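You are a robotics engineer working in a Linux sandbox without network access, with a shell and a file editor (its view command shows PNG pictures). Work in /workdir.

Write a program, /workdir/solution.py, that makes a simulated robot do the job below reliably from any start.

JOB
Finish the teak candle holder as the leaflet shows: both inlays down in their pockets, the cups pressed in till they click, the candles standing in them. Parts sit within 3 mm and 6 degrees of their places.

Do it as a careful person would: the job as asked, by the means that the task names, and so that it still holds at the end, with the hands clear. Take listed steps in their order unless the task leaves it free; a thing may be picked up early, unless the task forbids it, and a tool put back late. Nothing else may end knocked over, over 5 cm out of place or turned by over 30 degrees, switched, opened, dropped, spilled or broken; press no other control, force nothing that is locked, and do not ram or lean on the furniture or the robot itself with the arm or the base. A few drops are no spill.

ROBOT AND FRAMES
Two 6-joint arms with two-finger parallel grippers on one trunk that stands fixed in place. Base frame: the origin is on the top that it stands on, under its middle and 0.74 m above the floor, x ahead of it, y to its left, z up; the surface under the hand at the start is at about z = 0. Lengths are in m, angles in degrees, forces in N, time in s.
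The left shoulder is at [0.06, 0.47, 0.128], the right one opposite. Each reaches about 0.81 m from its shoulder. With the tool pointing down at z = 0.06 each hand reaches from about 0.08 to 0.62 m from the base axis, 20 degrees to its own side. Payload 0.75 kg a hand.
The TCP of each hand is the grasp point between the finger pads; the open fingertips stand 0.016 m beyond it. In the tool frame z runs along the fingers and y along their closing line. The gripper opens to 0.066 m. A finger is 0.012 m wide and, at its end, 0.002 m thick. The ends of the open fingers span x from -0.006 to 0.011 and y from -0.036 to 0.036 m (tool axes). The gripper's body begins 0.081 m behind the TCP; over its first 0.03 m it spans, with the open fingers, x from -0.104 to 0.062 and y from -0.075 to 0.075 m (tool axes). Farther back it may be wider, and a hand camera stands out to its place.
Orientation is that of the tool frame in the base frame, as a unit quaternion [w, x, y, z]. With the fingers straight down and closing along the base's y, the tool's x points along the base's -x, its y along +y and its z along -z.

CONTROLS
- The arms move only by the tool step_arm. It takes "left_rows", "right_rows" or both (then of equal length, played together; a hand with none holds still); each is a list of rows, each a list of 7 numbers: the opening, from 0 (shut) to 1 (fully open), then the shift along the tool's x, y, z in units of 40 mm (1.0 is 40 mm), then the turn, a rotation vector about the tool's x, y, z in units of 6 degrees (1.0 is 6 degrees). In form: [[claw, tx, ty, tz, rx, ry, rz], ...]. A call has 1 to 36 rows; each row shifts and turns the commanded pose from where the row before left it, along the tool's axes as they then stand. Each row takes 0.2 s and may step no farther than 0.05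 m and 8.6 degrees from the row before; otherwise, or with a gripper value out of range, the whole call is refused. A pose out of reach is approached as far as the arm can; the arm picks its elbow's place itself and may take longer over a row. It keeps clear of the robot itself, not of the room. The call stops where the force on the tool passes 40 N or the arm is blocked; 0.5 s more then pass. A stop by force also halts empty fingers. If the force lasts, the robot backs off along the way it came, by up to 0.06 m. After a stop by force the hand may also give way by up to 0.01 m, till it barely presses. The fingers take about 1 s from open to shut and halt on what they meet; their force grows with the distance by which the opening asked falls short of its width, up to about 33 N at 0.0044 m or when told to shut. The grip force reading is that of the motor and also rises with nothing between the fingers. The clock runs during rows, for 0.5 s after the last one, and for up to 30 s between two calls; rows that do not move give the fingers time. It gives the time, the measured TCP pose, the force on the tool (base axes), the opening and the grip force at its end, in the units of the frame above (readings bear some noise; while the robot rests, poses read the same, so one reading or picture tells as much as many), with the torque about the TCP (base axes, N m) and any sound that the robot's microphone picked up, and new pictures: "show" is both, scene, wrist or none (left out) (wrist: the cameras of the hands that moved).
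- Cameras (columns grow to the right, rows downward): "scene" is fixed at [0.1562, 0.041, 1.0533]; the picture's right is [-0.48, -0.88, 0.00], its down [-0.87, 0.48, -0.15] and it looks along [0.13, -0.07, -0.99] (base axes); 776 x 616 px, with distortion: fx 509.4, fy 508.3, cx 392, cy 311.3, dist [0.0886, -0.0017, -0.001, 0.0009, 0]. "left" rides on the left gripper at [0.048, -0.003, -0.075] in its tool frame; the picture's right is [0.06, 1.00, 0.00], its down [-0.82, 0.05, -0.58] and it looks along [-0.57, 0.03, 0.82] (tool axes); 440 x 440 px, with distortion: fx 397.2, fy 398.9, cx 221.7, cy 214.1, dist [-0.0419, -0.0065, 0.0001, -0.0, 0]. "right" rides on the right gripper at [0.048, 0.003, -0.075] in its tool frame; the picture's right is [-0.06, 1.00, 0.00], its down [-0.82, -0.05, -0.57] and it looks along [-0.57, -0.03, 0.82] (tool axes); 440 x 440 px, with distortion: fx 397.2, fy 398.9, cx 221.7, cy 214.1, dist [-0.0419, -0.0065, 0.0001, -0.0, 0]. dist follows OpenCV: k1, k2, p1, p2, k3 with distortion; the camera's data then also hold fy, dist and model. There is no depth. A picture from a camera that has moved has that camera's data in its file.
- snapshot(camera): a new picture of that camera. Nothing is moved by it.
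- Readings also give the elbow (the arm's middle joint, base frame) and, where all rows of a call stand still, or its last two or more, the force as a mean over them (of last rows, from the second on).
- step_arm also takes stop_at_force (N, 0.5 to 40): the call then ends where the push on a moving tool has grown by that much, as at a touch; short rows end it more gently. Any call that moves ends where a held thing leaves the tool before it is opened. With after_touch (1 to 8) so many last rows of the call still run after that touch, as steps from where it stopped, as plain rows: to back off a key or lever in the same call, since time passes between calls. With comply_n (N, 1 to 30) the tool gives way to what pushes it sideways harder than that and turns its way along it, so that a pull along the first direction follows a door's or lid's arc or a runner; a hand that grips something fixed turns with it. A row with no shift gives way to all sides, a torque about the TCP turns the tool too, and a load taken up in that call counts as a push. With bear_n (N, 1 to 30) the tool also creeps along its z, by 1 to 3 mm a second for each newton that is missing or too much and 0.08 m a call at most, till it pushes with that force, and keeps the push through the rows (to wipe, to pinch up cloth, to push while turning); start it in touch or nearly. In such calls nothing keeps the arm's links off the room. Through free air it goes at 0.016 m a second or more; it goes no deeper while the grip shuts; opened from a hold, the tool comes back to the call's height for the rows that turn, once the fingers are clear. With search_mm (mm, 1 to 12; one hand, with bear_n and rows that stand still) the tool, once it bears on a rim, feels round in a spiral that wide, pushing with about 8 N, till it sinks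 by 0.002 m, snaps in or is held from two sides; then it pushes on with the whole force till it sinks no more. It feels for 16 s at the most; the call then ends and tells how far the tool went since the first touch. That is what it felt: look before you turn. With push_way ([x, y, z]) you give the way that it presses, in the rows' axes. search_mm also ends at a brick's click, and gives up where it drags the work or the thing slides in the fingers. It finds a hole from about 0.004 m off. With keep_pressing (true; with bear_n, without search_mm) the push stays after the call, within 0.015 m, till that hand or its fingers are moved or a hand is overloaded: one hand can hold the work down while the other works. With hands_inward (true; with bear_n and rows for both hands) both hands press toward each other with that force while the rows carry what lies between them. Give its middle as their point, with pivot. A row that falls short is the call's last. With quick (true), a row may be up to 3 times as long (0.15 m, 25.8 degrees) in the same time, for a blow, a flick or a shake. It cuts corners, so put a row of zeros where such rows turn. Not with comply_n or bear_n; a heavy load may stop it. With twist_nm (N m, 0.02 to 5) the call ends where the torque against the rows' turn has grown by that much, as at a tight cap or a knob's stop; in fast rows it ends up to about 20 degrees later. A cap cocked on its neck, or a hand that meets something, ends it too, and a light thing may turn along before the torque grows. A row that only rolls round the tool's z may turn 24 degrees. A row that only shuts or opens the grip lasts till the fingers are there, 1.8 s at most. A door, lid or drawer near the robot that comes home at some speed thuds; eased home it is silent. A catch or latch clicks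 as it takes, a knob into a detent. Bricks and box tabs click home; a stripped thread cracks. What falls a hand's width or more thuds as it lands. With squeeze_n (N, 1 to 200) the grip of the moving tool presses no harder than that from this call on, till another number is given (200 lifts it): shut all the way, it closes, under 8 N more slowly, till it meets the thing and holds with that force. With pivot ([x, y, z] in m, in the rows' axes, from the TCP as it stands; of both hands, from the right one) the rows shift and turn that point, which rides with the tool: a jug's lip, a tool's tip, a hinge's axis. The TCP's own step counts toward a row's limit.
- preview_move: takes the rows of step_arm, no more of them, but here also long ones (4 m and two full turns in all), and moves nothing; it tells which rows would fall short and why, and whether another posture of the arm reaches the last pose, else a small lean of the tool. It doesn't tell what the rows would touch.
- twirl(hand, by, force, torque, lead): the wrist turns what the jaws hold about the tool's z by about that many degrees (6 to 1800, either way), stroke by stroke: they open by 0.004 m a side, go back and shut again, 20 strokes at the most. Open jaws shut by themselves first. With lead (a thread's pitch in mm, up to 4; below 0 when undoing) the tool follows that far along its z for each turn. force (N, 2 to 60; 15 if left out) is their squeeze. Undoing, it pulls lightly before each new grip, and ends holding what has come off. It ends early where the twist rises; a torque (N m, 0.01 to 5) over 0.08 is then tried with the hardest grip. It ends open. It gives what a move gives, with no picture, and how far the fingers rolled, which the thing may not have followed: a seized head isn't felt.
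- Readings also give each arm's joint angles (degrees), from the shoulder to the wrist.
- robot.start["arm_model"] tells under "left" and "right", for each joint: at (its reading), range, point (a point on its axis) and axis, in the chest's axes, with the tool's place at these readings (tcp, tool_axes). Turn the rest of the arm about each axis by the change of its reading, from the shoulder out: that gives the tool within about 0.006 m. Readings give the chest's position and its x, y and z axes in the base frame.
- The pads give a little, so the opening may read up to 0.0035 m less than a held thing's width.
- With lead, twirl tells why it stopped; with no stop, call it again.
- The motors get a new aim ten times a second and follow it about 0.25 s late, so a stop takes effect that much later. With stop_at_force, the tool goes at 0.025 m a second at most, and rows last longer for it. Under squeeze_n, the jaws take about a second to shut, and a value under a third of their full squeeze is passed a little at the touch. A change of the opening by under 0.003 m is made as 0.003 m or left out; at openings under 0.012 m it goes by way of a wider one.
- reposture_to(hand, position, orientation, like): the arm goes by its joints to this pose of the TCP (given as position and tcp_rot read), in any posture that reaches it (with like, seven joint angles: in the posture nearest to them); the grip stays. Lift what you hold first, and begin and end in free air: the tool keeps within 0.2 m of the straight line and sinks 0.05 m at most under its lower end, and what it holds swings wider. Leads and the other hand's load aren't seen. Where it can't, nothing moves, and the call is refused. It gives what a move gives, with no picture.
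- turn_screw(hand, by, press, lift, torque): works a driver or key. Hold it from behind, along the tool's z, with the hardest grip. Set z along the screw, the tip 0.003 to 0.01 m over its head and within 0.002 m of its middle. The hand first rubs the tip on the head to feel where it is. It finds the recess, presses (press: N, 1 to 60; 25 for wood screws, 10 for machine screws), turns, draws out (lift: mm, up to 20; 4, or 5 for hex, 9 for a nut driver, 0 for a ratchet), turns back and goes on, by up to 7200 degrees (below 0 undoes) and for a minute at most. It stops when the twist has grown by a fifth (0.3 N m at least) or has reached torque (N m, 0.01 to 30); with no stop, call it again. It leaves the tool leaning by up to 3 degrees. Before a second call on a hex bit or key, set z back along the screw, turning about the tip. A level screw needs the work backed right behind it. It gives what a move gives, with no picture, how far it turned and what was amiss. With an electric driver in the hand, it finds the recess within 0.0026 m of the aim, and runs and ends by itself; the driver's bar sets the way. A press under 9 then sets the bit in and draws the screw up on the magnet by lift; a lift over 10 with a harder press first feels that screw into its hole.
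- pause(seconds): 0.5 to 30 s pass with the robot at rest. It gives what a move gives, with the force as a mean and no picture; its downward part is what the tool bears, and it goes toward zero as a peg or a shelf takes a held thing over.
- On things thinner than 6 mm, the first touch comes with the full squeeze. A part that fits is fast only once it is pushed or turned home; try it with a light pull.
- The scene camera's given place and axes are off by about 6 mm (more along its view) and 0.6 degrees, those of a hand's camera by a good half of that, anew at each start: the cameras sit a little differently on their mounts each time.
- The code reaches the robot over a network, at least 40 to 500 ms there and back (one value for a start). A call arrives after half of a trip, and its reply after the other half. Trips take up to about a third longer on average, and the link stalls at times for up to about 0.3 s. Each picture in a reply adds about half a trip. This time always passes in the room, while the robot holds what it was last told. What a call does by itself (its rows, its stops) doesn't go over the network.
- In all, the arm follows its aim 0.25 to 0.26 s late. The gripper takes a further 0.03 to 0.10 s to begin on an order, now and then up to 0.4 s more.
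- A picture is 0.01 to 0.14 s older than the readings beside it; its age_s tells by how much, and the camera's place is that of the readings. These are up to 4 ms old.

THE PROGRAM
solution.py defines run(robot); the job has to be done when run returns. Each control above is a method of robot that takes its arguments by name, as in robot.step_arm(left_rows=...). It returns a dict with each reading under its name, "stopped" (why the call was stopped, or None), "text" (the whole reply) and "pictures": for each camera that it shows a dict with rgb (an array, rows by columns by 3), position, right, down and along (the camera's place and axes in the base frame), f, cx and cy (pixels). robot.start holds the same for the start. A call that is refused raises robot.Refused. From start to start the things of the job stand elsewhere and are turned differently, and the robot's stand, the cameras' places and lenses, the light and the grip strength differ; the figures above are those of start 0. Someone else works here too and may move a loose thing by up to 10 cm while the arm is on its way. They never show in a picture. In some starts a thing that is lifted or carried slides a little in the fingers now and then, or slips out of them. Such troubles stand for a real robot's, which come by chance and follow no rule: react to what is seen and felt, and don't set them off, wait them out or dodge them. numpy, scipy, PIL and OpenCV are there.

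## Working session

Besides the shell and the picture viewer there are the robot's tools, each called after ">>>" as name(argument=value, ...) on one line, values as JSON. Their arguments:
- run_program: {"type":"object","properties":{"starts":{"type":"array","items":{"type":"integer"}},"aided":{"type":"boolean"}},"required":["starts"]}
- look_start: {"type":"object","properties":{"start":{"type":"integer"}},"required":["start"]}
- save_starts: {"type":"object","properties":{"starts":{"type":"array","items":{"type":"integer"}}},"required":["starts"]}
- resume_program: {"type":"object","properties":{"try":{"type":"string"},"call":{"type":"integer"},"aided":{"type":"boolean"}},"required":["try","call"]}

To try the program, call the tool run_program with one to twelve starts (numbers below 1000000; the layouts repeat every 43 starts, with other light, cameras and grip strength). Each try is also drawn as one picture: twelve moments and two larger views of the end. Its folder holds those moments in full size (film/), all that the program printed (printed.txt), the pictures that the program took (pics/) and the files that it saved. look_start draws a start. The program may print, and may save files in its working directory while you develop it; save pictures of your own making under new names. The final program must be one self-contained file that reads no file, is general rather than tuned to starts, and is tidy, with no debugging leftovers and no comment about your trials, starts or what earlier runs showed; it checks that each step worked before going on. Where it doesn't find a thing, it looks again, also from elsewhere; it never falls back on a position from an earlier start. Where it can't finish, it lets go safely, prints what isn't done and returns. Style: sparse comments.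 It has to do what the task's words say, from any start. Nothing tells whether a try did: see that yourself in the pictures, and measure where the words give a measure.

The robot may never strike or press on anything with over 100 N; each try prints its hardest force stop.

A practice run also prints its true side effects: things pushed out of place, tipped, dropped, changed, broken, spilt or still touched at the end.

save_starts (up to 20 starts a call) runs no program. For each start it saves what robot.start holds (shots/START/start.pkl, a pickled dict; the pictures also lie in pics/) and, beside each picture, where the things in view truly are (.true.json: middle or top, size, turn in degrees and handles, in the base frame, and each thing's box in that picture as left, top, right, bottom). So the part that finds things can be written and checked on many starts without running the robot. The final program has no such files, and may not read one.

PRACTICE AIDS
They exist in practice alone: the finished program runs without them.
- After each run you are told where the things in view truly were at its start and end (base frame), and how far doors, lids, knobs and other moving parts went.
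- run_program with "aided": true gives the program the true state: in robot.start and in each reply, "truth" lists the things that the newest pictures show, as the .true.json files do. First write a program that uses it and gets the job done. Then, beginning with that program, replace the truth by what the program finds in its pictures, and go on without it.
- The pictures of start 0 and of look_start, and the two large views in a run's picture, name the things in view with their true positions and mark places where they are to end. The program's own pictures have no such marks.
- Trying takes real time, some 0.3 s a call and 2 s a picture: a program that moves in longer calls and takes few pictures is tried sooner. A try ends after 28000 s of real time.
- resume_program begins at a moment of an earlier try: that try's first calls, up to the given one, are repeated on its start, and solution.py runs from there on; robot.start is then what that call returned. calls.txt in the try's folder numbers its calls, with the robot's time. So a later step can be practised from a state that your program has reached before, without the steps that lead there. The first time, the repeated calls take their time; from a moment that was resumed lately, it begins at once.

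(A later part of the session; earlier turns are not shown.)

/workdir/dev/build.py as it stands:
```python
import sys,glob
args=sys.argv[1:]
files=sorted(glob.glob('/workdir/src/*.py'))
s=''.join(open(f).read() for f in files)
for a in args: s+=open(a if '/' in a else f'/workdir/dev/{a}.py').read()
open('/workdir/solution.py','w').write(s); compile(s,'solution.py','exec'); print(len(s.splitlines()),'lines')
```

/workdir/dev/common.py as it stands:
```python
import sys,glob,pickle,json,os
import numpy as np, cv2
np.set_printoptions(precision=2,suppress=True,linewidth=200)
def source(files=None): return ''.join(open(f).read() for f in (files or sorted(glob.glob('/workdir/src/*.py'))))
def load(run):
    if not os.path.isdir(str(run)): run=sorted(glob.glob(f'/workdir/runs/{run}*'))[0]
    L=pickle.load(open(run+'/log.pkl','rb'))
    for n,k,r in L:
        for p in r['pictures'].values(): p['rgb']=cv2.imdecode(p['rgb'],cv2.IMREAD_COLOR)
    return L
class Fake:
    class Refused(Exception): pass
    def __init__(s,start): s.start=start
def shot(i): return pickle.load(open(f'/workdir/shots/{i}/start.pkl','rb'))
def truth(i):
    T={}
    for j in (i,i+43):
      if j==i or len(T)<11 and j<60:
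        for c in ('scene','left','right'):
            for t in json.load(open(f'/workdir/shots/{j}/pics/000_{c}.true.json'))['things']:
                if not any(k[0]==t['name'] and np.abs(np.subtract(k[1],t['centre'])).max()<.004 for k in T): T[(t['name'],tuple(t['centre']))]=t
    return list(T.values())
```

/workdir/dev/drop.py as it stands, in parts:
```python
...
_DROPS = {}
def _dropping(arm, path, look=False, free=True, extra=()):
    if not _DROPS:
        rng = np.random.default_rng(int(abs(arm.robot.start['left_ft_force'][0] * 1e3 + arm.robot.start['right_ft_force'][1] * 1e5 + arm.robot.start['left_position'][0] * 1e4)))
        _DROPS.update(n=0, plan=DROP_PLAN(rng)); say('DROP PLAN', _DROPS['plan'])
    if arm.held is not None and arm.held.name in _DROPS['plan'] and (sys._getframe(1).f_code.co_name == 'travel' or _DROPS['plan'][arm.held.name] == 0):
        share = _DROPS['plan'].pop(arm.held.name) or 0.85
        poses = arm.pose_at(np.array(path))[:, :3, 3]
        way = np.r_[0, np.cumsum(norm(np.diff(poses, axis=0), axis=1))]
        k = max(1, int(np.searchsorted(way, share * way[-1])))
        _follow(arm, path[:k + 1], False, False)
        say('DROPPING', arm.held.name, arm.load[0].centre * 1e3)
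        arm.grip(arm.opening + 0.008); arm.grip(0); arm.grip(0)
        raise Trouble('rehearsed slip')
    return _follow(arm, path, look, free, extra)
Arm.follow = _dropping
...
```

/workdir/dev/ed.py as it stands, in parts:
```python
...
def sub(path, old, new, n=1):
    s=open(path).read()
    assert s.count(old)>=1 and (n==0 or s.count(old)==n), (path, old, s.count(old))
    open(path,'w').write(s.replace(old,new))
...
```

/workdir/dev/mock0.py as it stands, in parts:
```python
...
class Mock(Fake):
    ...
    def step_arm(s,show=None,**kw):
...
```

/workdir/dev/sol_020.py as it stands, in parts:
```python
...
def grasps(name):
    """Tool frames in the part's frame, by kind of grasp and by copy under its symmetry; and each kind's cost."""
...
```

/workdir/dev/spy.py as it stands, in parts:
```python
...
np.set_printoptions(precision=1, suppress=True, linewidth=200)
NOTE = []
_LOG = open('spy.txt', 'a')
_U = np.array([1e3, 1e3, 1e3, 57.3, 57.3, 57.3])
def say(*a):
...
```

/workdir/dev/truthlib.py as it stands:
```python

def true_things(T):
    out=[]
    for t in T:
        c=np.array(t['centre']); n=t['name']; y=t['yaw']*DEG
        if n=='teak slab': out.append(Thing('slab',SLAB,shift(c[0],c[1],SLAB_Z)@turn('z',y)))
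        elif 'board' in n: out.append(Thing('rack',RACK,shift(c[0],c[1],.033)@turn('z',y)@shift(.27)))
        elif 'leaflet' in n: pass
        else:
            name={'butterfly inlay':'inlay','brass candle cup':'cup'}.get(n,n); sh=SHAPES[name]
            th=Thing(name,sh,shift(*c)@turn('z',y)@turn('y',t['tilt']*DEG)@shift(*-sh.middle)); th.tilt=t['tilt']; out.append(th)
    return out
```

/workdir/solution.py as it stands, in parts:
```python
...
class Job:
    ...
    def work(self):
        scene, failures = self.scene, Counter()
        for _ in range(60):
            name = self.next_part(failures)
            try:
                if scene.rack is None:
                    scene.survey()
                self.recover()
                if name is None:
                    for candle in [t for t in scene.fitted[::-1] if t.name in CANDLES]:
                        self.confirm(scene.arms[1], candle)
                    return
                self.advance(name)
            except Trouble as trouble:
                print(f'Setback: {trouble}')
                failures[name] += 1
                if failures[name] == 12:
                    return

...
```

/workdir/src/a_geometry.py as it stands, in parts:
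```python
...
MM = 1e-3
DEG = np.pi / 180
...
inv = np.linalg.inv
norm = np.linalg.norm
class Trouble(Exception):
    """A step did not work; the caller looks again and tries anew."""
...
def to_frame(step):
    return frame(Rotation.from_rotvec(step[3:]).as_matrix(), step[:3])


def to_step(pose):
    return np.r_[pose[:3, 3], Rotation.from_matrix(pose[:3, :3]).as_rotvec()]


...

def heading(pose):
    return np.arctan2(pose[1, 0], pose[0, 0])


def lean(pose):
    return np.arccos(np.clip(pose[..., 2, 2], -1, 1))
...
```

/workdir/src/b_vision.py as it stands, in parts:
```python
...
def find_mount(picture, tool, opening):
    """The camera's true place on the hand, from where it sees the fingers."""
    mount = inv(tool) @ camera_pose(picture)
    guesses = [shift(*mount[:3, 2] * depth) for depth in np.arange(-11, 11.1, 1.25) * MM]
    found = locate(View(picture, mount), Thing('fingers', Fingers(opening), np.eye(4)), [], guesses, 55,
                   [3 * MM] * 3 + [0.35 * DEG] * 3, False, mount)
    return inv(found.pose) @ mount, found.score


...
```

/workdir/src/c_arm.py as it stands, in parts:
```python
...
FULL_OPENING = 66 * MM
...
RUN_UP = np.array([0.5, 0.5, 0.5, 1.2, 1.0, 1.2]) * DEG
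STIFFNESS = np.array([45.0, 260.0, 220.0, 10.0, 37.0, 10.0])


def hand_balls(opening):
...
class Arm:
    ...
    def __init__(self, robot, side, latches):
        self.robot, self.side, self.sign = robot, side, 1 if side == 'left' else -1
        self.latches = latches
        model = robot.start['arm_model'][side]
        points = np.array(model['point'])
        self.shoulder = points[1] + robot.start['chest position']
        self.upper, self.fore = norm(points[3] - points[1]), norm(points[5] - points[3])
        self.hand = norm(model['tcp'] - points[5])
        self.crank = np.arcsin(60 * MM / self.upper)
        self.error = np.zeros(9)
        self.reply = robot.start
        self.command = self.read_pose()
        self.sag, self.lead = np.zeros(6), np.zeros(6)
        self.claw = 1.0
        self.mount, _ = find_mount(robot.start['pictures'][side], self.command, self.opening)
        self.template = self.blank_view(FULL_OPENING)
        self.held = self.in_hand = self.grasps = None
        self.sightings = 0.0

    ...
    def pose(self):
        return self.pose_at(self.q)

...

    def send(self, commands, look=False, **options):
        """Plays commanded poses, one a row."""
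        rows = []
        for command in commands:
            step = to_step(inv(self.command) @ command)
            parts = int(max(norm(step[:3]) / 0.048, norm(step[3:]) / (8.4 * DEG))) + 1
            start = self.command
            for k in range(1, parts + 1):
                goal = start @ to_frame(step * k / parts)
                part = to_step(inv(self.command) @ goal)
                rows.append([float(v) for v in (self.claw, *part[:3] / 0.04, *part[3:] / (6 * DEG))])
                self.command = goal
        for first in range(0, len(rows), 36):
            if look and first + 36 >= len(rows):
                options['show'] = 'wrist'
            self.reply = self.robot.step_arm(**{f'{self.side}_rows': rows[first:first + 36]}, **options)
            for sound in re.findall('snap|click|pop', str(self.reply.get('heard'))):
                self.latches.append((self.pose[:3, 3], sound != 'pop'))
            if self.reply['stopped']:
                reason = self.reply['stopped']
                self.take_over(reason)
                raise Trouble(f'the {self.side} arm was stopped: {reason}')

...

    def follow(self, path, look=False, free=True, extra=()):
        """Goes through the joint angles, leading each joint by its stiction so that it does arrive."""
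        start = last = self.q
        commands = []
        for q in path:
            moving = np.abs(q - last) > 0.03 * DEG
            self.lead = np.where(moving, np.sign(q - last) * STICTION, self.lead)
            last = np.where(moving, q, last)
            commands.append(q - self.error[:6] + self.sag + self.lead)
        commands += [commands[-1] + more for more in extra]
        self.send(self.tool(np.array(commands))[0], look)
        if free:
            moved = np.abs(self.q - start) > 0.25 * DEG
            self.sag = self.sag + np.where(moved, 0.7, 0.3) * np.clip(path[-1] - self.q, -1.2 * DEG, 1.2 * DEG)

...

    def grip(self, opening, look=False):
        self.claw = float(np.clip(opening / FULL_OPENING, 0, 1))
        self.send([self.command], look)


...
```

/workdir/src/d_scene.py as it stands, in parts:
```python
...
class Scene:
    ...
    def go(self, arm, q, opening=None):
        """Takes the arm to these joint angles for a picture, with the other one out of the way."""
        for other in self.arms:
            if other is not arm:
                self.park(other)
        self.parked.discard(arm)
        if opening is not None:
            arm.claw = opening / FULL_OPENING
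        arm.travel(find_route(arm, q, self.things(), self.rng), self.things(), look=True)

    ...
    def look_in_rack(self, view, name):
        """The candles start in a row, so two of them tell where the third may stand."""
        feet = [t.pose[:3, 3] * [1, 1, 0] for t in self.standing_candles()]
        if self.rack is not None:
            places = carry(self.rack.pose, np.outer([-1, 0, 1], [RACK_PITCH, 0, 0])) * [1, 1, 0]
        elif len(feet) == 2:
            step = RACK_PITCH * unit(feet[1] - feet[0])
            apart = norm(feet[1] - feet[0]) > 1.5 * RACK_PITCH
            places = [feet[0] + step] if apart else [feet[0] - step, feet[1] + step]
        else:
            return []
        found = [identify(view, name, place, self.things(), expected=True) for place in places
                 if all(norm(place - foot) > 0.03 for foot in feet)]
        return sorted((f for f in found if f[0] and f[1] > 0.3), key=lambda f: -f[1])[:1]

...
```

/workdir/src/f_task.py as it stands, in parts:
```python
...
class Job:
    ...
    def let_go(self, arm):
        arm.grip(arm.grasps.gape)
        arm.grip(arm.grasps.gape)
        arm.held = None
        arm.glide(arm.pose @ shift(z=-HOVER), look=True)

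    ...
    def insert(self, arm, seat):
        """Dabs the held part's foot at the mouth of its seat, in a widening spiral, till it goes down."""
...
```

```bash
cd /workdir && cat dev/ed.py && python3 - <<'EOF'
import sys; sys.path.insert(0,'dev')
from ed import *
sub(C,'''        rows = []
        for command in commands:
            step = to_step(inv(self.command) @ command)
            parts = int(max(norm(step[:3]) / 0.048, norm(step[3:]) / (8.4 * DEG))) + 1
            start = self.command
            for k in range(1, parts + 1):
                goal = start @ to_frame(step * k / parts)
                part = to_step(inv(self.command) @ goal)
                rows.append([float(v) for v in (self.claw, *part[:3] / 0.04, *part[3:] / (6 * DEG))])
                self.command = goal
        for first in range(0, len(rows), 36):
            if look and first + 36 >= len(rows):
                options['show'] = 'wrist'
            self.reply = self.robot.step_arm(**{f'{self.side}_rows': rows[first:first + 36]}, **options)
''','''        poses = [self.command]
        for command in commands:
            start, step = poses[-1], to_step(inv(poses[-1]) @ command)
            parts = int(max(norm(step[:3]) / 0.048, norm(step[3:]) / (8.4 * DEG))) + 1
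            poses += [start @ to_frame(step * k / parts) for k in range(1, parts + 1)]
        steps = [to_step(inv(a) @ b) / ROW_UNITS for a, b in zip(poses, poses[1:])]
        for first in range(0, len(steps), 36):
            rows = [[self.claw, *step.tolist()] for step in steps[first:first + 36]]
            options = {'show': 'wrist'} if look and first + 36 >= len(steps) else {}
            try:
                self.reply = self.robot.step_arm(**{f'{self.side}_rows': rows}, **options)
            except self.robot.Refused as refusal:
                raise Trouble(f'a move of the {self.side} arm was refused: {refusal}')
            self.command = poses[first + len(rows)]
''')
sub(C,'def send(self, commands, look=False, **options):','def send(self, commands, look=False):')
sub(C,'''STIFFNESS = np.array([45.0, 260.0, 220.0, 10.0, 37.0, 10.0])
''','''STIFFNESS = np.array([45.0, 260.0, 220.0, 10.0, 37.0, 10.0])
ROW_UNITS = np.repeat([40 * MM, 6 * DEG], 3)
''')
sub(C,'def follow(self, path, look=False, free=True, extra=()):','def follow(self, path, look=False, free=True):')
sub(C,'''        commands += [commands[-1] + more for more in extra]
''','')
sub(C,'''    def grip(self, opening, look=False):
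        self.claw = float(np.clip(opening / FULL_OPENING, 0, 1))
        self.send([self.command], look)
''','''    def grip(self, opening):
        """Sets the opening; the second call gives the fingers time to settle."""
        self.claw = float(np.clip(opening / FULL_OPENING, 0, 1))
        for _ in range(2):
            self.send([self.command])
''')
sub(F,'''        arm.grip(0)
        arm.grip(0)
''','''        arm.grip(0)
''')
sub(F,'''        arm.grip(arm.grasps.gape)
        arm.grip(arm.grasps.gape)
''','''        arm.grip(arm.grasps.gape)
''')
sub(A,'''def heading(pose):
    return np.arctan2(pose[1, 0], pose[0, 0])


''','')
sub(D,'The candles start in a row, so','The rack holds the candles in a row, so')
sub(D,'arm.claw = opening / FULL_OPENING','arm.claw = float(opening / FULL_OPENING)')
sub(C,"self.mount, _ = find_mount(","self.mount = find_mount(")
sub(B,"return inv(found.pose) @ mount, found.score","return inv(found.pose) @ mount")
s=open('dev/spy.py').read()
s=s.replace("NOTE = []\n","NOTE = []\ndef heading(pose): return np.arctan2(pose[1, 0], pose[0, 0])\n",1)
open('dev/spy.py','w').write(s)
s=open('dev/drop.py').read()
s=s.replace(", extra=()","").replace("look, free, extra","look, free").replace("arm.grip(0); arm.grip(0)","arm.grip(0)")
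open('dev/drop.py','w').write(s)
EOF
grep -n "find_mount\|heading" dev/*.py | grep -v "sol_" | head -20; grep -n "\.send(\|\.grip(" src/*.py
```

```text
A,B,C,D,P,F=['/workdir/src/'+n+'.py' for n in 'a_geometry b_vision c_arm d_scene e_plan f_task'.split()]
def sub(path, old, new, n=1):
    s=open(path).read()
    assert s.count(old)>=1 and (n==0 or s.count(old)==n), (path, old, s.count(old))
    open(path,'w').write(s.replace(old,new))
def span(path, start, end, new):
    s=open(path).read(); assert s.count(start)==1,(start,s.count(start)); a=s.index(start); b=s.index(end,a+1) if end else len(s)
    open(path,'w').write(s[:a]+new+s[b:])
dev/spy.py:6:def heading(pose): return np.arctan2(pose[1, 0], pose[0, 0])
dev/spy.py:27:_wrap(Scene, 'survey', lambda r, s: say('survey', s.slab.pose[:2, 3] * 1e3, '%.1f' % (heading(s.slab.pose) / DEG), [(t.name[:3], (t.centre[:2] * 1e3).round().tolist(), round(lean(t.pose) / DEG)) for t in s.loose]))
dev/t_bias.py:14:        R=shift(*sl[0]['centre'][:2],SLAB_Z)@turn('z',heading(S)+((sl[0]['yaw']*DEG-heading(S)+np.pi/2)%np.pi-np.pi/2))
dev/t_bias1.py:10:    print(call,'part',(c-t['centre'])*1e3,'slab',(S[:3,3]-[*sl[0]['centre'][:2],.099])*1e3,'tilt',to_step(S@turn('z',-heading(S)))[3:5]/DEG,'yaw %.1f'%(heading(S)/DEG),sl[0]['yaw'],'true part',t['centre'],t['tilt'])
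src/c_arm.py:121:            self.send([self.command], look=True)
src/c_arm.py:169:        self.send(self.tool(np.array(commands))[0], look)
src/c_arm.py:219:            self.send([self.tool(sunk + offset + bend)[0]] * 2)
src/c_arm.py:248:            self.send([self.command])
src/f_task.py:91:        arm.grip(0)
src/f_task.py:119:        arm.grip(arm.grasps.gape)
```

```bash
cd /workdir && python3 - <<'EOF'
import sys; sys.path.insert(0,'dev')
from ed import *
sub(F,"            except Trouble as trouble:\n                print(f'Setback","            except (Trouble, ValueError) as trouble:\n                print(f'Setback")
EOF
python3 dev/build.py && cat > dev/lint.py <<'EOF'
import ast,re,collections
s=open('/workdir/solution.py').read(); t=ast.parse(s)
for i,l in enumerate(s.splitlines(),1):
    if len(l)>120 or l.rstrip()!=l: print('line',i,len(l))
words=collections.Counter(re.findall(r'[A-Za-z_]\w*',s))
for n in ast.walk(t):
    if isinstance(n,(ast.FunctionDef,ast.ClassDef)) and words[n.name]<2 and not n.name.startswith('__'): print('unused def',n.name)
    if isinstance(n,ast.FunctionDef):
        used={m.id for m in ast.walk(n) if isinstance(m,ast.Name) and isinstance(m.ctx,ast.Load)}
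        for a in n.args.args:
            if a.arg not in used and a.arg!='self': print('unused arg',n.name,a.arg)
        for m in ast.walk(n):
            if isinstance(m,ast.Name) and isinstance(m.ctx,ast.Store) and m.id not in used and m.id!='_': print('unused var',n.name,m.id)
for n in t.body:
    if isinstance(n,ast.Assign):
        for m in ast.walk(n.targets[0]):
            if isinstance(m,ast.Name) and words[m.id]<2: print('unused const',m.id)
    if isinstance(n,(ast.Import,ast.ImportFrom)):
        for a in n.names:
            if words[a.asname or a.name]<2: print('unused import',a.name)
attrs=collections.Counter((m.attr,type(m.ctx).__name__) for m in ast.walk(t) if isinstance(m,ast.Attribute))
for (a,c),k in attrs.items():
    if c=='Store' and (a,'Load') not in attrs: print('unused attr',a)
import builtins,symtable
top=symtable.symtable(s,'x','exec'); names={x.get_name() for x in top.get_symbols()}
def walk(tb):
    for x in tb.get_symbols():
        if x.is_global() and x.get_name() not in names and not hasattr(builtins,x.get_name()): print('undefined',tb.get_name(),x.get_name())
    for c in tb.get_children(): walk(c)
walk(top)
EOF
python3 dev/lint.py; grep -n "#" solution.py | grep -v -- "-------"; grep -n -i "start\b\|trial\|debug\|open(" solution.py | head -40
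```

```text
1932 lines
unused arg edges eye
unused arg edges eye
unused arg edges eye
unused arg edges eye
237:# By family of parts: the seats in the slab's frame, and how deep they are.
273:# One finger's corners, y counted from its pad: two at the tip, four at the root.
696:# Balls (x, y, z, radius) that cover one finger, y counted from its pad, and the rest of the hand.
1411:# Tool frames in the part's frame, by kind and by copy under the part's symmetry; each kind's cost; the part's
1412:# width between the fingers; and the opening to come and leave with.
1611:# Heights over the seat at which a part needs no more lowering, and from which it is sure to go home.
1638:    # ---- picking up
1729:    # ---- putting down
1843:    # ---- the course of the work
456:def fit(view, thing, others, spread, anchor=None, start=None, reaches=(6, 4, 3, 2, 2)):
464:    step = np.zeros(6) if start is None else to_step(inv(anchor) @ start @ inv(local))
725:        model = robot.start['arm_model'][side]
727:        self.shoulder = points[1] + robot.start['chest position']
732:        self.reply = robot.start
736:        self.mount = find_mount(robot.start['pictures'][side], self.command, self.opening)
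743:        view = View(self.robot.start['pictures'][self.side], self.mount)
819:            start, step = poses[-1], to_step(inv(poses[-1]) @ command)
821:            poses += [start @ to_frame(step * k / parts) for k in range(1, parts + 1)]
851:        start = last = self.q
860:            moved = np.abs(self.q - start) > 0.25 * DEG
864:        start = self.pose
865:        step = to_step(inv(start) @ goal)
868:        return self.joints_for(np.array([start @ to_frame(step * s) for s in shares]))
979:    start, balls = arm.q, arm.balls
981:    ends = np.array([start, goal])
995:    over = [start, *arm.joints_for(shift(z=rises) @ poses), goal]
1000:        if clear(start, goal, margin):
1001:            return [start, goal]
1010:                       key=lambda p: length(start, p[0]) + length(p[0], p[1]) + length(p[1], goal))
1013:                return [start, a, b, goal]
```

```bash
cd /workdir && cp solution.py dev/sol_028.py
```

```text
(no output)
```

>>> run_program(starts=[215,216,217,218,219,220,221,222,223,224,225,226], aided=false)

```text
start 215: the program ran to its end; ended at 548 s after 184 calls; force stops 0; side effects: none; picture: runs/028_start215/film.png
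truly, at the start (base frame, m): teak slab middle [0.333, -0.075, 0.054], turned -88.0 degrees; butterfly inlay middle [0.391, 0.223, 0.021], turned -140.0 degrees; butterfly inlay middle [0.234, 0.199, 0.021], turned 41.0 degrees; short candle middle [0.362, -0.344, 0.064], turned -88.0 degrees; middling candle middle [0.364, -0.409, 0.079], turned -88.0 degrees; tall candle middle [0.36, -0.279, 0.094], turned -88.0 degrees; brass candle cup middle [0.442, -0.003, 0.028], turned -58.0 degrees; brass candle cup middle [0.194, 0.03, 0.028], turned -95.0 degrees; brass candle cup middle [0.355, 0.296, 0.028], turned 46.0 degrees; candle work board middle [0.353, -0.074, 0.017], turned -88.0 degrees; candle holder leaflet middle [0.661, -0.09, 0.133], turned -92.0 degrees
truly, at the end (base frame, m): teak slab middle [0.333, -0.075, 0.054], turned -88.0 degrees; butterfly inlay middle [0.331, -0.027, 0.099], turned 92.0 degrees; butterfly inlay middle [0.334, -0.122, 0.099], turned 92.0 degrees; short candle middle [0.33, 0.02, 0.142], turned -115.0 degrees; middling candle middle [0.333, -0.075, 0.157], turned -55.0 degrees; tall candle middle [0.336, -0.169, 0.172], turned -69.0 degrees; brass candle cup middle [0.336, -0.17, 0.1], turned -112.0 degrees; brass candle cup middle [0.333, -0.075, 0.1], turned -145.0 degrees; brass candle cup middle [0.33, 0.02, 0.1], turned 1.0 degrees
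The candle holder is finished.

start 216: the program ran to its end; ended at 552 s after 187 calls; force stops 0; side effects: none; picture: runs/028_start216/film.png
truly, at the start (base frame, m): teak slab middle [0.366, -0.03, 0.054], turned -131.0 degrees; butterfly inlay middle [0.478, 0.159, 0.021], turned -127.0 degrees; butterfly inlay middle [0.192, 0.273, 0.02], turned 70.0 degrees; short candle middle [0.371, -0.267, 0.064], turned -90.0 degrees; middling candle middle [0.371, -0.332, 0.079], turned -90.0 degrees; tall candle middle [0.37, -0.202, 0.094], turned -90.0 degrees; brass candle cup middle [0.246, 0.167, 0.028], turned -73.0 degrees; brass candle cup middle [0.33, 0.209, 0.028], turned 46.0 degrees; brass candle cup middle [0.391, 0.402, 0.028], turned 123.0 degrees; candle work board middle [0.369, 0.003, 0.017], turned -90.0 degrees; candle holder leaflet middle [0.659, -0.011, 0.133], turned -88.0 degrees
truly, at the end (base frame, m): teak slab middle [0.366, -0.03, 0.054], turned -131.0 degrees; butterfly inlay middle [0.334, -0.066, 0.099], turned -131.0 degrees; butterfly inlay middle [0.397, 0.005, 0.099], turned 49.0 degrees; short candle middle [0.428, 0.041, 0.142], turned -180.0 degrees; middling candle middle [0.366, -0.031, 0.157], turned 68.0 degrees; tall candle middle [0.303, -0.102, 0.172], turned -17.0 degrees; brass candle cup middle [0.303, -0.102, 0.1], turned -80.0 degrees; brass candle cup middle [0.366, -0.03, 0.1], turned 27.0 degrees; brass candle cup middle [0.429, 0.041, 0.1], turned 89.0 degrees
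The candle holder is finished.

start 217: the program ran to its end; ended at 596 s after 188 calls; force stops 0; side effects: none; picture: runs/028_start217/film.png
truly, at the start (base frame, m): teak slab middle [0.349, -0.073, 0.054], turned -91.0 degrees; butterfly inlay middle [0.425, -0.088, 0.021], turned 2.0 degrees; butterfly inlay middle [0.254, 0.25, 0.021], turned 20.0 degrees; short candle middle [0.365, -0.344, 0.064], turned -91.0 degrees; middling candle middle [0.364, -0.409, 0.079], turned -91.0 degrees; tall candle middle [0.366, -0.279, 0.094], turned -91.0 degrees; brass candle cup middle [0.451, 0.174, 0.028], turned 69.0 degrees; brass candle cup middle [0.171, 0.074, 0.017], turned -135.0 degrees; brass candle cup middle [0.289, 0.144, 0.028], turned -143.0 degrees; candle work board middle [0.369, -0.074, 0.017], turned -91.0 degrees; candle holder leaflet middle [0.662, -0.065, 0.133], turned -90.0 degrees
truly, at the end (base frame, m): teak slab middle [0.349, -0.072, 0.054], turned -91.0 degrees; butterfly inlay middle [0.348, -0.12, 0.099], turned 89.0 degrees; butterfly inlay middle [0.35, -0.025, 0.099], turned -91.0 degrees; short candle middle [0.35, 0.023, 0.142], turned -81.0 degrees; middling candle middle [0.348, -0.073, 0.157], turned -58.0 degrees; tall candle middle [0.347, -0.168, 0.172], turned -80.0 degrees; brass candle cup middle [0.35, 0.023, 0.1], turned 31.0 degrees; brass candle cup middle [0.347, -0.167, 0.1], turned 73.0 degrees; brass candle cup middle [0.349, -0.072, 0.1], turned -118.0 degrees
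Setback: the cup is not where it was
The candle holder is finished.

start 218: the program ran to its end; ended at 679 s after 211 calls; force stops 0; side effects: none; picture: runs/028_start218/film.png
truly, at the start (base frame, m): teak slab middle [0.392, -0.084, 0.054], turned -37.0 degrees; butterfly inlay middle [0.411, 0.146, 0.021], turned 14.0 degrees; butterfly inlay middle [0.166, 0.252, 0.012], turned 118.0 degrees; short candle middle [0.37, -0.311, 0.064], turned -90.0 degrees; middling candle middle [0.369, -0.376, 0.079], turned -90.0 degrees; tall candle middle [0.37, -0.246, 0.094], turned -90.0 degrees; brass candle cup middle [0.202, 0.089, 0.028], turned 113.0 degrees; brass candle cup middle [0.262, 0.1, 0.028], turned 118.0 degrees; brass candle cup middle [0.169, 0.166, 0.017], turned 124.0 degrees; candle work board middle [0.37, -0.041, 0.017], turned -90.0 degrees; candle holder leaflet middle [0.662, -0.015, 0.133], turned -90.0 degrees
truly, at the end (base frame, m): teak slab middle [0.392, -0.084, 0.054], turned -38.0 degrees; butterfly inlay middle [0.354, -0.055, 0.099], turned -38.0 degrees; butterfly inlay middle [0.429, -0.113, 0.099], turned -38.0 degrees; short candle middle [0.317, -0.026, 0.142], turned -96.0 degrees; middling candle middle [0.392, -0.084, 0.157], turned 175.0 degrees; tall candle middle [0.467, -0.142, 0.172], turned 126.0 degrees; brass candle cup middle [0.392, -0.084, 0.1], turned 89.0 degrees; brass candle cup middle [0.317, -0.026, 0.1], turned 127.0 degrees; brass candle cup middle [0.467, -0.142, 0.1], turned -88.0 degrees
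Setback: the inlay is not where it was
The candle holder is finished.

start 219: the program ran to its end; ended at 576 s after 219 calls; force stops 0; side effects: none; picture: runs/028_start219/film.png
truly, at the start (base frame, m): teak slab middle [0.413, -0.016, 0.054], turned 122.0 degrees; butterfly inlay middle [0.334, 0.293, 0.021], turned 52.0 degrees; butterfly inlay middle [0.217, 0.306, 0.021], turned 110.0 degrees; short candle middle [0.347, -0.274, 0.064], turned -92.0 degrees; middling candle middle [0.345, -0.339, 0.079], turned -92.0 degrees; tall candle middle [0.35, -0.209, 0.094], turned -92.0 degrees; brass candle cup middle [0.231, 0.133, 0.028], turned 123.0 degrees; brass candle cup middle [0.468, 0.241, 0.028], turned -149.0 degrees; brass candle cup middle [0.364, 0.382, 0.028], turned 64.0 degrees; candle work board middle [0.356, -0.004, 0.017], turned -92.0 degrees; candle holder leaflet middle [0.662, -0.015, 0.133], turned -90.0 degrees
truly, at the end (base frame, m): teak slab middle [0.412, -0.014, 0.054], turned 122.0 degrees; butterfly inlay middle [0.437, -0.054, 0.099], turned -57.0 degrees; butterfly inlay middle [0.387, 0.026, 0.099], turned 122.0 degrees; short candle middle [0.361, 0.066, 0.142], turned -153.0 degrees; middling candle middle [0.412, -0.013, 0.157], turned 123.0 degrees; tall candle middle [0.462, -0.095, 0.172], turned -142.0 degrees; brass candle cup middle [0.462, -0.094, 0.1], turned 95.0 degrees; brass candle cup middle [0.361, 0.067, 0.1], turned -166.0 degrees; brass candle cup middle [0.412, -0.014, 0.1], turned 16.0 degrees
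Setback: the inlay does not go in
The candle holder is finished.

start 220: the program ran to its end; ended at 530 s after 196 calls; force stops 0; side effects: none; picture: runs/028_start220/film.png
truly, at the start (base frame, m): teak slab middle [0.303, -0.072, 0.054], turned -9.0 degrees; butterfly inlay middle [0.281, 0.299, 0.021], turned -45.0 degrees; short candle middle [0.376, -0.294, 0.064], turned -88.0 degrees; middling candle middle [0.378, -0.359, 0.079], turned -88.0 degrees; tall candle middle [0.374, -0.229, 0.094], turned -88.0 degrees; brass candle cup middle [0.434, 0.263, 0.028], turned 105.0 degrees; brass candle cup middle [0.354, 0.275, 0.028], turned 49.0 degrees; brass candle cup middle [0.339, 0.115, 0.028], turned 10.0 degrees; candle work board middle [0.368, -0.024, 0.017], turned -88.0 degrees; candle holder leaflet middle [0.665, 0.003, 0.133], turned -90.0 degrees
truly, at the end (base frame, m): teak slab middle [0.302, -0.071, 0.054], turned -9.0 degrees; butterfly inlay middle [0.349, -0.079, 0.099], turned 171.0 degrees; butterfly inlay middle [0.256, -0.063, 0.099], turned -9.0 degrees; short candle middle [0.208, -0.056, 0.142], turned -53.0 degrees; middling candle middle [0.302, -0.071, 0.157], turned -61.0 degrees; tall candle middle [0.396, -0.086, 0.172], turned 135.0 degrees; brass candle cup middle [0.209, -0.056, 0.1], turned 49.0 degrees; brass candle cup middle [0.396, -0.087, 0.1], turned 21.0 degrees; brass candle cup middle [0.302, -0.071, 0.1], turned -26.0 degrees
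Setback: the cup is not where it was
The candle holder is finished.

start 221: the program ran to its end; ended at 515 s after 193 calls; force stops 0; side effects: none; picture: runs/028_start221/film.png
truly, at the start (base frame, m): teak slab middle [0.348, -0.08, 0.054], turned 23.0 degrees; butterfly inlay middle [0.276, 0.214, 0.021], turned -6.0 degrees; butterfly inlay middle [0.299, 0.312, 0.021], turned -35.0 degrees; short candle middle [0.353, -0.276, 0.064], turned -89.0 degrees; middling candle middle [0.354, -0.341, 0.079], turned -89.0 degrees; tall candle middle [0.352, -0.211, 0.094], turned -89.0 degrees; brass candle cup middle [0.238, 0.094, 0.028], turned 24.0 degrees; brass candle cup middle [0.441, 0.221, 0.028], turned 160.0 degrees; brass candle cup middle [0.428, 0.307, 0.028], turned 2.0 degrees; candle work board middle [0.348, -0.007, 0.017], turned -89.0 degrees; candle holder leaflet middle [0.662, 0.039, 0.133], turned -88.0 degrees
truly, at the end (base frame, m): teak slab middle [0.347, -0.077, 0.054], turned 23.0 degrees; butterfly inlay middle [0.303, -0.096, 0.099], turned -156.0 degrees; butterfly inlay middle [0.391, -0.058, 0.099], turned 23.0 degrees; short candle middle [0.434, -0.04, 0.142], turned -89.0 degrees; middling candle middle [0.347, -0.077, 0.157], turned -141.0 degrees; tall candle middle [0.26, -0.115, 0.172], turned -57.0 degrees; brass candle cup middle [0.26, -0.115, 0.1], turned -3.0 degrees; brass candle cup middle [0.347, -0.077, 0.1], turned 151.0 degrees; brass candle cup middle [0.434, -0.039, 0.1], turned -10.0 degrees
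Setback: lost sight of the cup
Setback: the cup is not where it was
The candle holder is finished.

start 222: the program ran to its end; ended at 542 s after 178 calls; force stops 0; side effects: none; picture: runs/028_start222/film.png
truly, at the start (base frame, m): teak slab middle [0.397, -0.022, 0.054], turned 35.0 degrees; butterfly inlay middle [0.239, 0.152, 0.021], turned 64.0 degrees; butterfly inlay middle [0.169, 0.3, 0.012], turned -168.0 degrees; short candle middle [0.345, -0.295, 0.064], turned -93.0 degrees; middling candle middle [0.342, -0.36, 0.079], turned -93.0 degrees; tall candle middle [0.348, -0.23, 0.094], turned -93.0 degrees; brass candle cup middle [0.447, 0.22, 0.028], turned 126.0 degrees; brass candle cup middle [0.414, 0.28, 0.028], turned -12.0 degrees; brass candle cup middle [0.404, 0.348, 0.028], turned 130.0 degrees; candle work board middle [0.357, -0.025, 0.017], turned -93.0 degrees; candle holder leaflet middle [0.662, -0.015, 0.133], turned -90.0 degrees
truly, at the end (base frame, m): teak slab middle [0.397, -0.021, 0.054], turned 36.0 degrees; butterfly inlay middle [0.359, -0.049, 0.099], turned 36.0 degrees; butterfly inlay middle [0.435, 0.007, 0.099], turned 36.0 degrees; short candle middle [0.474, 0.035, 0.142], turned 113.0 degrees; middling candle middle [0.397, -0.021, 0.157], turned 146.0 degrees; tall candle middle [0.319, -0.077, 0.172], turned -60.0 degrees; brass candle cup middle [0.397, -0.021, 0.1], turned 112.0 degrees; brass candle cup middle [0.32, -0.076, 0.1], turned -31.0 degrees; brass candle cup middle [0.474, 0.035, 0.1], turned 96.0 degrees
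The candle holder is finished.

start 223: the program ran to its end; ended at 2492 s after 810 calls; force stops 0; side effects: none; picture: runs/028_start223/film.png
truly, at the start (base frame, m): teak slab middle [0.448, -0.19, 0.054], turned -89.0 degrees; butterfly inlay middle [0.225, 0.114, 0.021], turned 23.0 degrees; butterfly inlay middle [0.321, 0.423, 0.012], turned 85.0 degrees; short candle middle [0.372, -0.283, 0.064], turned -90.0 degrees; middling candle middle [0.372, -0.348, 0.079], turned -90.0 degrees; tall candle middle [0.373, -0.218, 0.094], turned -90.0 degrees; brass candle cup middle [0.313, 0.182, 0.028], turned -134.0 degrees; brass candle cup middle [0.469, 0.06, 0.028], turned 95.0 degrees; candle work board middle [0.374, -0.013, 0.017], turned -90.0 degrees; candle holder leaflet middle [0.662, -0.015, 0.133], turned -90.0 degrees
truly, at the end (base frame, m): teak slab middle [0.448, -0.189, 0.054], turned -89.0 degrees; butterfly inlay middle [0.447, -0.142, 0.099], turned 91.0 degrees; butterfly inlay middle [0.393, 0.277, 0.021], turned -67.0 degrees; short candle middle [0.372, -0.283, 0.064], turned -90.0 degrees; middling candle middle [0.372, -0.348, 0.079], turned -90.0 degrees; tall candle middle [0.373, -0.218, 0.094], turned -90.0 degrees; brass candle cup middle [0.313, 0.182, 0.028], turned -134.0 degrees; brass candle cup middle [0.469, 0.06, 0.028], turned 95.0 degrees; brass candle cup middle [0.45, 0.337, 0.028], turned 130.0 degrees
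Not in place: 1 x inlay, 3 x cup, 1 x tall candle, 1 x middling candle, 1 x short candle

start 224: the program ran to its end; ended at 503 s after 181 calls; force stops 0; side effects: none; picture: runs/028_start224/film.png
truly, at the start (base frame, m): teak slab middle [0.46, -0.063, 0.054], turned 111.0 degrees; butterfly inlay middle [0.465, 0.263, 0.021], turned 151.0 degrees; butterfly inlay middle [0.206, 0.234, 0.021], turned 162.0 degrees; short candle middle [0.373, -0.337, 0.064], turned -89.0 degrees; middling candle middle [0.374, -0.402, 0.079], turned -89.0 degrees; tall candle middle [0.372, -0.272, 0.094], turned -89.0 degrees; brass candle cup middle [0.226, -0.177, 0.028], turned -178.0 degrees; brass candle cup middle [0.447, 0.15, 0.028], turned 7.0 degrees; brass candle cup middle [0.212, 0.158, 0.028], turned -91.0 degrees; candle work board middle [0.369, -0.067, 0.017], turned -89.0 degrees; candle holder leaflet middle [0.668, -0.029, 0.133], turned -90.0 degrees
truly, at the end (base frame, m): teak slab middle [0.461, -0.062, 0.054], turned 111.0 degrees; butterfly inlay middle [0.444, -0.018, 0.099], turned 111.0 degrees; butterfly inlay middle [0.477, -0.107, 0.099], turned 111.0 degrees; short candle middle [0.427, 0.026, 0.142], turned -151.0 degrees; middling candle middle [0.461, -0.063, 0.157], turned -133.0 degrees; tall candle middle [0.495, -0.152, 0.172], turned -145.0 degrees; brass candle cup middle [0.494, -0.151, 0.1], turned 179.0 degrees; brass candle cup middle [0.427, 0.026, 0.1], turned -18.0 degrees; brass candle cup middle [0.461, -0.062, 0.1], turned -127.0 degrees
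The candle holder is finished.

start 225: the program ran to its end; ended at 517 s after 174 calls; force stops 0; side effects: none; picture: runs/028_start225/film.png
truly, at the start (base frame, m): teak slab middle [0.467, -0.053, 0.054], turned -88.0 degrees; butterfly inlay middle [0.271, 0.12, 0.021], turned -98.0 degrees; butterfly inlay middle [0.321, 0.272, 0.021], turned -5.0 degrees; short candle middle [0.375, -0.288, 0.064], turned -90.0 degrees; middling candle middle [0.374, -0.353, 0.079], turned -90.0 degrees; tall candle middle [0.375, -0.223, 0.094], turned -90.0 degrees; brass candle cup middle [0.44, 0.15, 0.028], turned 61.0 degrees; brass candle cup middle [0.445, 0.288, 0.028], turned 65.0 degrees; brass candle cup middle [0.35, 0.37, 0.028], turned 38.0 degrees; candle work board middle [0.376, -0.018, 0.017], turned -90.0 degrees; candle holder leaflet middle [0.667, 0.006, 0.133], turned -89.0 degrees
truly, at the end (base frame, m): teak slab middle [0.466, -0.052, 0.054], turned -88.0 degrees; butterfly inlay middle [0.467, -0.1, 0.099], turned -88.0 degrees; butterfly inlay middle [0.465, -0.005, 0.099], turned 92.0 degrees; short candle middle [0.463, 0.042, 0.142], turned -3.0 degrees; middling candle middle [0.466, -0.052, 0.157], turned -128.0 degrees; tall candle middle [0.47, -0.147, 0.172], turned 75.0 degrees; brass candle cup middle [0.463, 0.043, 0.1], turned 62.0 degrees; brass candle cup middle [0.466, -0.052, 0.1], turned 8.0 degrees; brass candle cup middle [0.469, -0.147, 0.1], turned 7.0 degrees
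The candle holder is finished.

start 226: the program ran to its end; ended at 415 s after 159 calls; force stops 0; side effects: none; picture: runs/028_start226/film.png
truly, at the start (base frame, m): teak slab middle [0.309, 0.028, 0.054], turned 57.0 degrees; butterfly inlay middle [0.481, 0.059, 0.021], turned -95.0 degrees; butterfly inlay middle [0.239, 0.304, 0.021], turned -75.0 degrees; short candle middle [0.373, -0.253, 0.064], turned -90.0 degrees; middling candle middle [0.374, -0.318, 0.079], turned -90.0 degrees; tall candle middle [0.373, -0.188, 0.094], turned -90.0 degrees; brass candle cup middle [0.337, 0.206, 0.028], turned -112.0 degrees; brass candle cup middle [0.407, 0.23, 0.028], turned 14.0 degrees; brass candle cup middle [0.398, 0.355, 0.028], turned 46.0 degrees; candle work board middle [0.372, 0.017, 0.017], turned -90.0 degrees; candle holder leaflet middle [0.662, 0.035, 0.133], turned -90.0 degrees
truly, at the end (base frame, m): teak slab middle [0.309, 0.028, 0.054], turned 57.0 degrees; butterfly inlay middle [0.283, -0.011, 0.099], turned -123.0 degrees; butterfly inlay middle [0.335, 0.068, 0.099], turned -123.0 degrees; short candle middle [0.362, 0.107, 0.142], turned -6.0 degrees; middling candle middle [0.309, 0.028, 0.157], turned -137.0 degrees; tall candle middle [0.257, -0.051, 0.172], turned -35.0 degrees; brass candle cup middle [0.257, -0.051, 0.1], turned -84.0 degrees; brass candle cup middle [0.309, 0.028, 0.1], turned -1.0 degrees; brass candle cup middle [0.361, 0.107, 0.1], turned -36.0 degrees
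The candle holder is finished.
```

View /workdir/runs/028_start223/film.png

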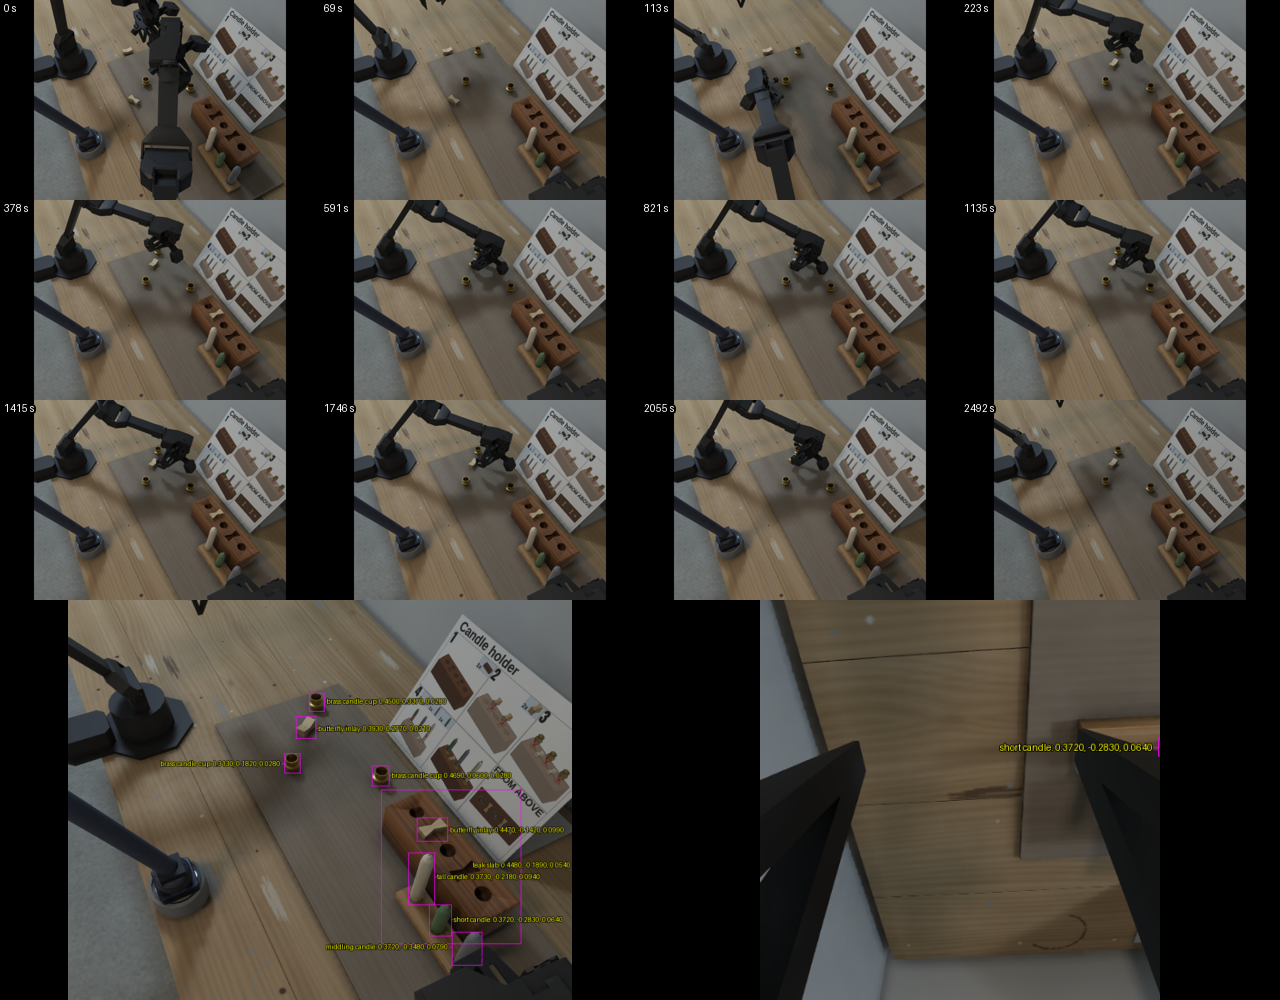

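```bash
cd /workdir && ls runs/028_start223 && sed -n 1,100p runs/028_start223/calls.txt | cut -c1-170; ls runs | grep -E "start(8|51|94|137|180)$"
```

```text
calls.txt
film
film.png
pics
printed.txt
solution.py
1 5.5 s step_arm
2 7.6 s step_arm
3 11.0 s step_arm
4 14.7 s step_arm
5 18.2 s step_arm
6 22.5 s step_arm
7 27.0 s step_arm
8 30.8 s step_arm
9 40.7 s step_arm
10 50.1 s step_arm
11 54.5 s step_arm
12 61.2 s step_arm
13 69.2 s step_arm
14 77.1 s step_arm
15 83.9 s step_arm
16 88.5 s step_arm
17 92.5 s step_arm
18 99.9 s step_arm
19 104.8 s step_arm
20 106.9 s step_arm
21 109.8 s step_arm
22 111.9 s step_arm
23 112.8 s step_arm
24 114.6 s step_arm
25 123.4 s step_arm
26 125.2 s step_arm
27 128.9 s step_arm
28 133.1 s step_arm
29 134.7 s step_arm
30 136.0 s step_arm
31 137.0 s step_arm
32 138.8 s step_arm
33 151.8 s step_arm
34 154.4 s step_arm
35 165.2 s step_arm
36 179.8 s step_arm
37 181.6 s step_arm
38 184.5 s step_arm
39 187.5 s step_arm
40 189.5 s step_arm
41 190.4 s step_arm
42 192.2 s step_arm
43 200.5 s step_arm
44 202.3 s step_arm
45 204.1 s step_arm
46 205.6 s step_arm
47 206.8 s step_arm
48 207.9 s step_arm
49 209.7 s step_arm
50 223.1 s step_arm
51 234.1 s step_arm
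52 235.9 s step_arm
53 238.8 s step_arm
54 240.9 s step_arm
55 241.8 s step_arm
56 243.7 s step_arm
57 245.4 s step_arm
58 247.2 s step_arm
59 248.7 s step_arm
60 249.9 s step_arm
61 250.9 s step_arm
62 252.7 s step_arm
63 261.3 s step_arm
64 271.6 s step_arm
65 273.4 s step_arm
66 276.3 s step_arm
67 278.4 s step_arm
68 279.4 s step_arm
69 281.2 s step_arm
70 282.8 s step_arm
71 284.6 s step_arm
72 286.2 s step_arm
73 287.4 s step_arm
74 288.4 s step_arm
75 290.2 s step_arm
76 299.2 s step_arm
77 310.3 s step_arm
78 312.1 s step_arm
79 315.0 s step_arm
80 316.9 s step_arm
81 317.9 s step_arm
82 319.7 s step_arm
83 321.4 s step_arm
84 323.2 s step_arm
85 324.8 s step_arm
86 325.9 s step_arm
87 326.9 s step_arm
88 328.7 s step_arm
89 337.9 s step_arm
90 350.2 s step_arm
91 352.0 s step_arm
92 354.9 s step_arm
93 356.9 s step_arm
94 357.8 s step_arm
95 359.6 s step_arm
96 361.3 s step_arm
97 363.1 s step_arm
98 364.7 s step_arm
99 365.8 s step_arm
100 366.8 s step_arm
013_start51
015_start51
016_start51
017_start51
018_start51
021_start94
```

```bash
cd /workdir && cat dev/t_plan.py; head -c 600 runs/021_start94/spy.txt; grep -n "plan\|survey" runs/021_start94/spy.txt | head -20
```

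```text
import sys; sys.path.insert(0,'dev')
from common import *
exec(source()); exec(open('dev/truthlib.py').read())
import time
from multiprocessing import Pool
cv2.setNumThreads(1)
def job(i):
    sc=Scene(Fake(shot(i))); T=true_things(truth(i)); out='%2d '%i; t0=time.time()
    sl=[t for t in T if t.name=='slab']
    if not sl: return out+'no truth'
    p=sl[0].pose; sc.place_slab(p if p[1,0]<0 else p@turn('z',np.pi)); sc.rack=([t for t in T if t.name=='rack']+[None])[0]; sc.loose=[t for t in T if t.name in SHAPES]
    for t in sc.loose: t.pose=canonical(t)
    jobs=[('inlay',[shift(x,0,-POCKET_DEPTH) for x in POCKETS]),('cup',[shift(x,0,-SPIGOT) for x in HOLES])]
    c=[(n,[shift(x,0,CUP_FLOOR-SPIGOT)]) for n,x in zip(CANDLES,HOLES)]; c.sort(key=lambda e:-norm((sc.slab.pose@e[1][0])[:3,3]-sc.arms[1].shoulder))
    for name,seats in jobs+c:
        out+='| '
        for _ in range(8):
            th=[t for t in sc.loose if t.name==name]
            if not seats: break
            if not th: out+='?'; break
            try: m=plan_move(sc,th,sc.slab.pose@np.array(seats))
            except Trouble as e: out+='XXX'; break
            tilt=np.degrees(np.arctan2((inv(m.tool))[0,2],-inv(m.tool)[2,2]))*-1
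            out+='%s%+d%s%.1f '%(m.arm.side[0].upper(),round(tilt),':' if m.final is not None else '>%d>'%(m.grasps.width*1e3),m.cost)
            m.thing.pose=m.goal
            if m.final is not None: sc.loose.remove(m.thing); sc.fitted.append(m.thing); seats.pop(m.final)
    return out+' %.0fs'%(time.time()-t0)
if __name__=='__main__':
    with Pool(2) as p: print('\n'.join(p.map(job,[int(a) for a in sys.argv[1:]] or range(43),1)))
 12 survey [ 445.4 -188.6] -90.3 [('mid', [366.0, -348.0], 2), ('cup', [471.0, 63.0], 0), ('sho', [370.0, -281.0], 3), ('tal', [372.0, -215.0], 1), ('cup', [305.0, 183.0], 2), ('inl', [319.0, 426.0], 86), ('inl', [220.0, 113.0], 1), ('cup', [450.0, 340.0], 1)]
 13 inspect inlay [320.2 425.4  11.9] lean 93
 13 plan inlay [220.3 112.9  18.8] lean 1 right tilt 20 final 0 cost 1.0
 15 inspect inlay [222.4 117.1  16.4] lean 1
 15 plan inlay [222.4 117.1  16.4] lean 1 right tilt 20 final 0 cost 0.8
 16 inspect inlay [220.  116.9  16.9] lean 1
 21 picked open 46.8 F 33.1 off [ 2.   0.1  0.7  0.  -0.11: 12 survey [ 445.4 -188.6] -90.3 [('mid', [366.0, -348.0], 2), ('cup', [471.0, 63.0], 0), ('sho', [370.0, -281.0], 3), ('tal', [372.0, -215.0], 1), ('cup', [305.0, 183.0], 2), ('inl', [319.0, 426.0], 86), ('inl', [220.0, 113.0], 1), ('cup', [450.0, 340.0], 1)]
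3: 13 plan inlay [220.3 112.9  18.8] lean 1 right tilt 20 final 0 cost 1.0
5: 15 plan inlay [222.4 117.1  16.4] lean 1 right tilt 20 final 0 cost 0.8
22: 37 plan inlay [320.2 425.4  11.9] lean 87 left tilt 50 final None cost 3.7
24: 39 plan inlay [321.8 425.4  11.6] lean 90 left tilt 50 final None cost 3.7
29: 42 plan inlay [403.2 456.5  11.4] lean 90 left tilt 50 final None cost 3.9
31: 43 plan inlay [405.2 457.9  10.3] lean 90 left tilt 55 final None cost 3.9
34: 56 plan inlay [355.  80.  21.] lean 0 right tilt 20 final 0 cost 0.7
36: 58 plan inlay [355.2  80.   18.2] lean 1 right tilt 20 final 0 cost 0.7
45: 72 plan cup [470.5  62.7  27.6] lean 0 right tilt 30 final 2 cost 1.3
47: 73 plan cup [467.4  60.5  27. ] lean 0 right tilt 30 final 2 cost 1.2
57: 92 plan cup [312.5 184.5  26.2] lean 1 right tilt 40 final 0 cost 2.0
59: 93 plan cup [311. 182.  26.] lean 0 right tilt 40 final 0 cost 1.9
73:114 plan cup [448.3 337.6  27.3] lean 1 left tilt 0 final None cost 2.0
75:116 plan cup [450.1 337.2  26.9] lean 0 left tilt 0 final None cost 2.0
78:130 plan cup [315.   40.   27.5] lean 0 right tilt 5 final 0 cost 0.1
80:132 plan cup [316.1  38.3  27.1] lean 0 right tilt 5 final 0 cost 0.1
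93:154 plan short candle [ 367.1 -286.3   61. ] lean 1 right tilt -60 final 0 cost 2.9
95:155 plan short candle [ 369.9 -281.7   60.8] lean 0 right tilt -60 final 0 cost 3.5
103:172 plan short candle [ 445.3 -286.1  142. ] lean 0 right tilt 7 final 0 cost 0.4
```

>>> save_starts(starts=[223])

```text
shots/223: start.pkl, pics/000_scene.true.json, pics/000_right.true.json, pics/000_left.true.json
```

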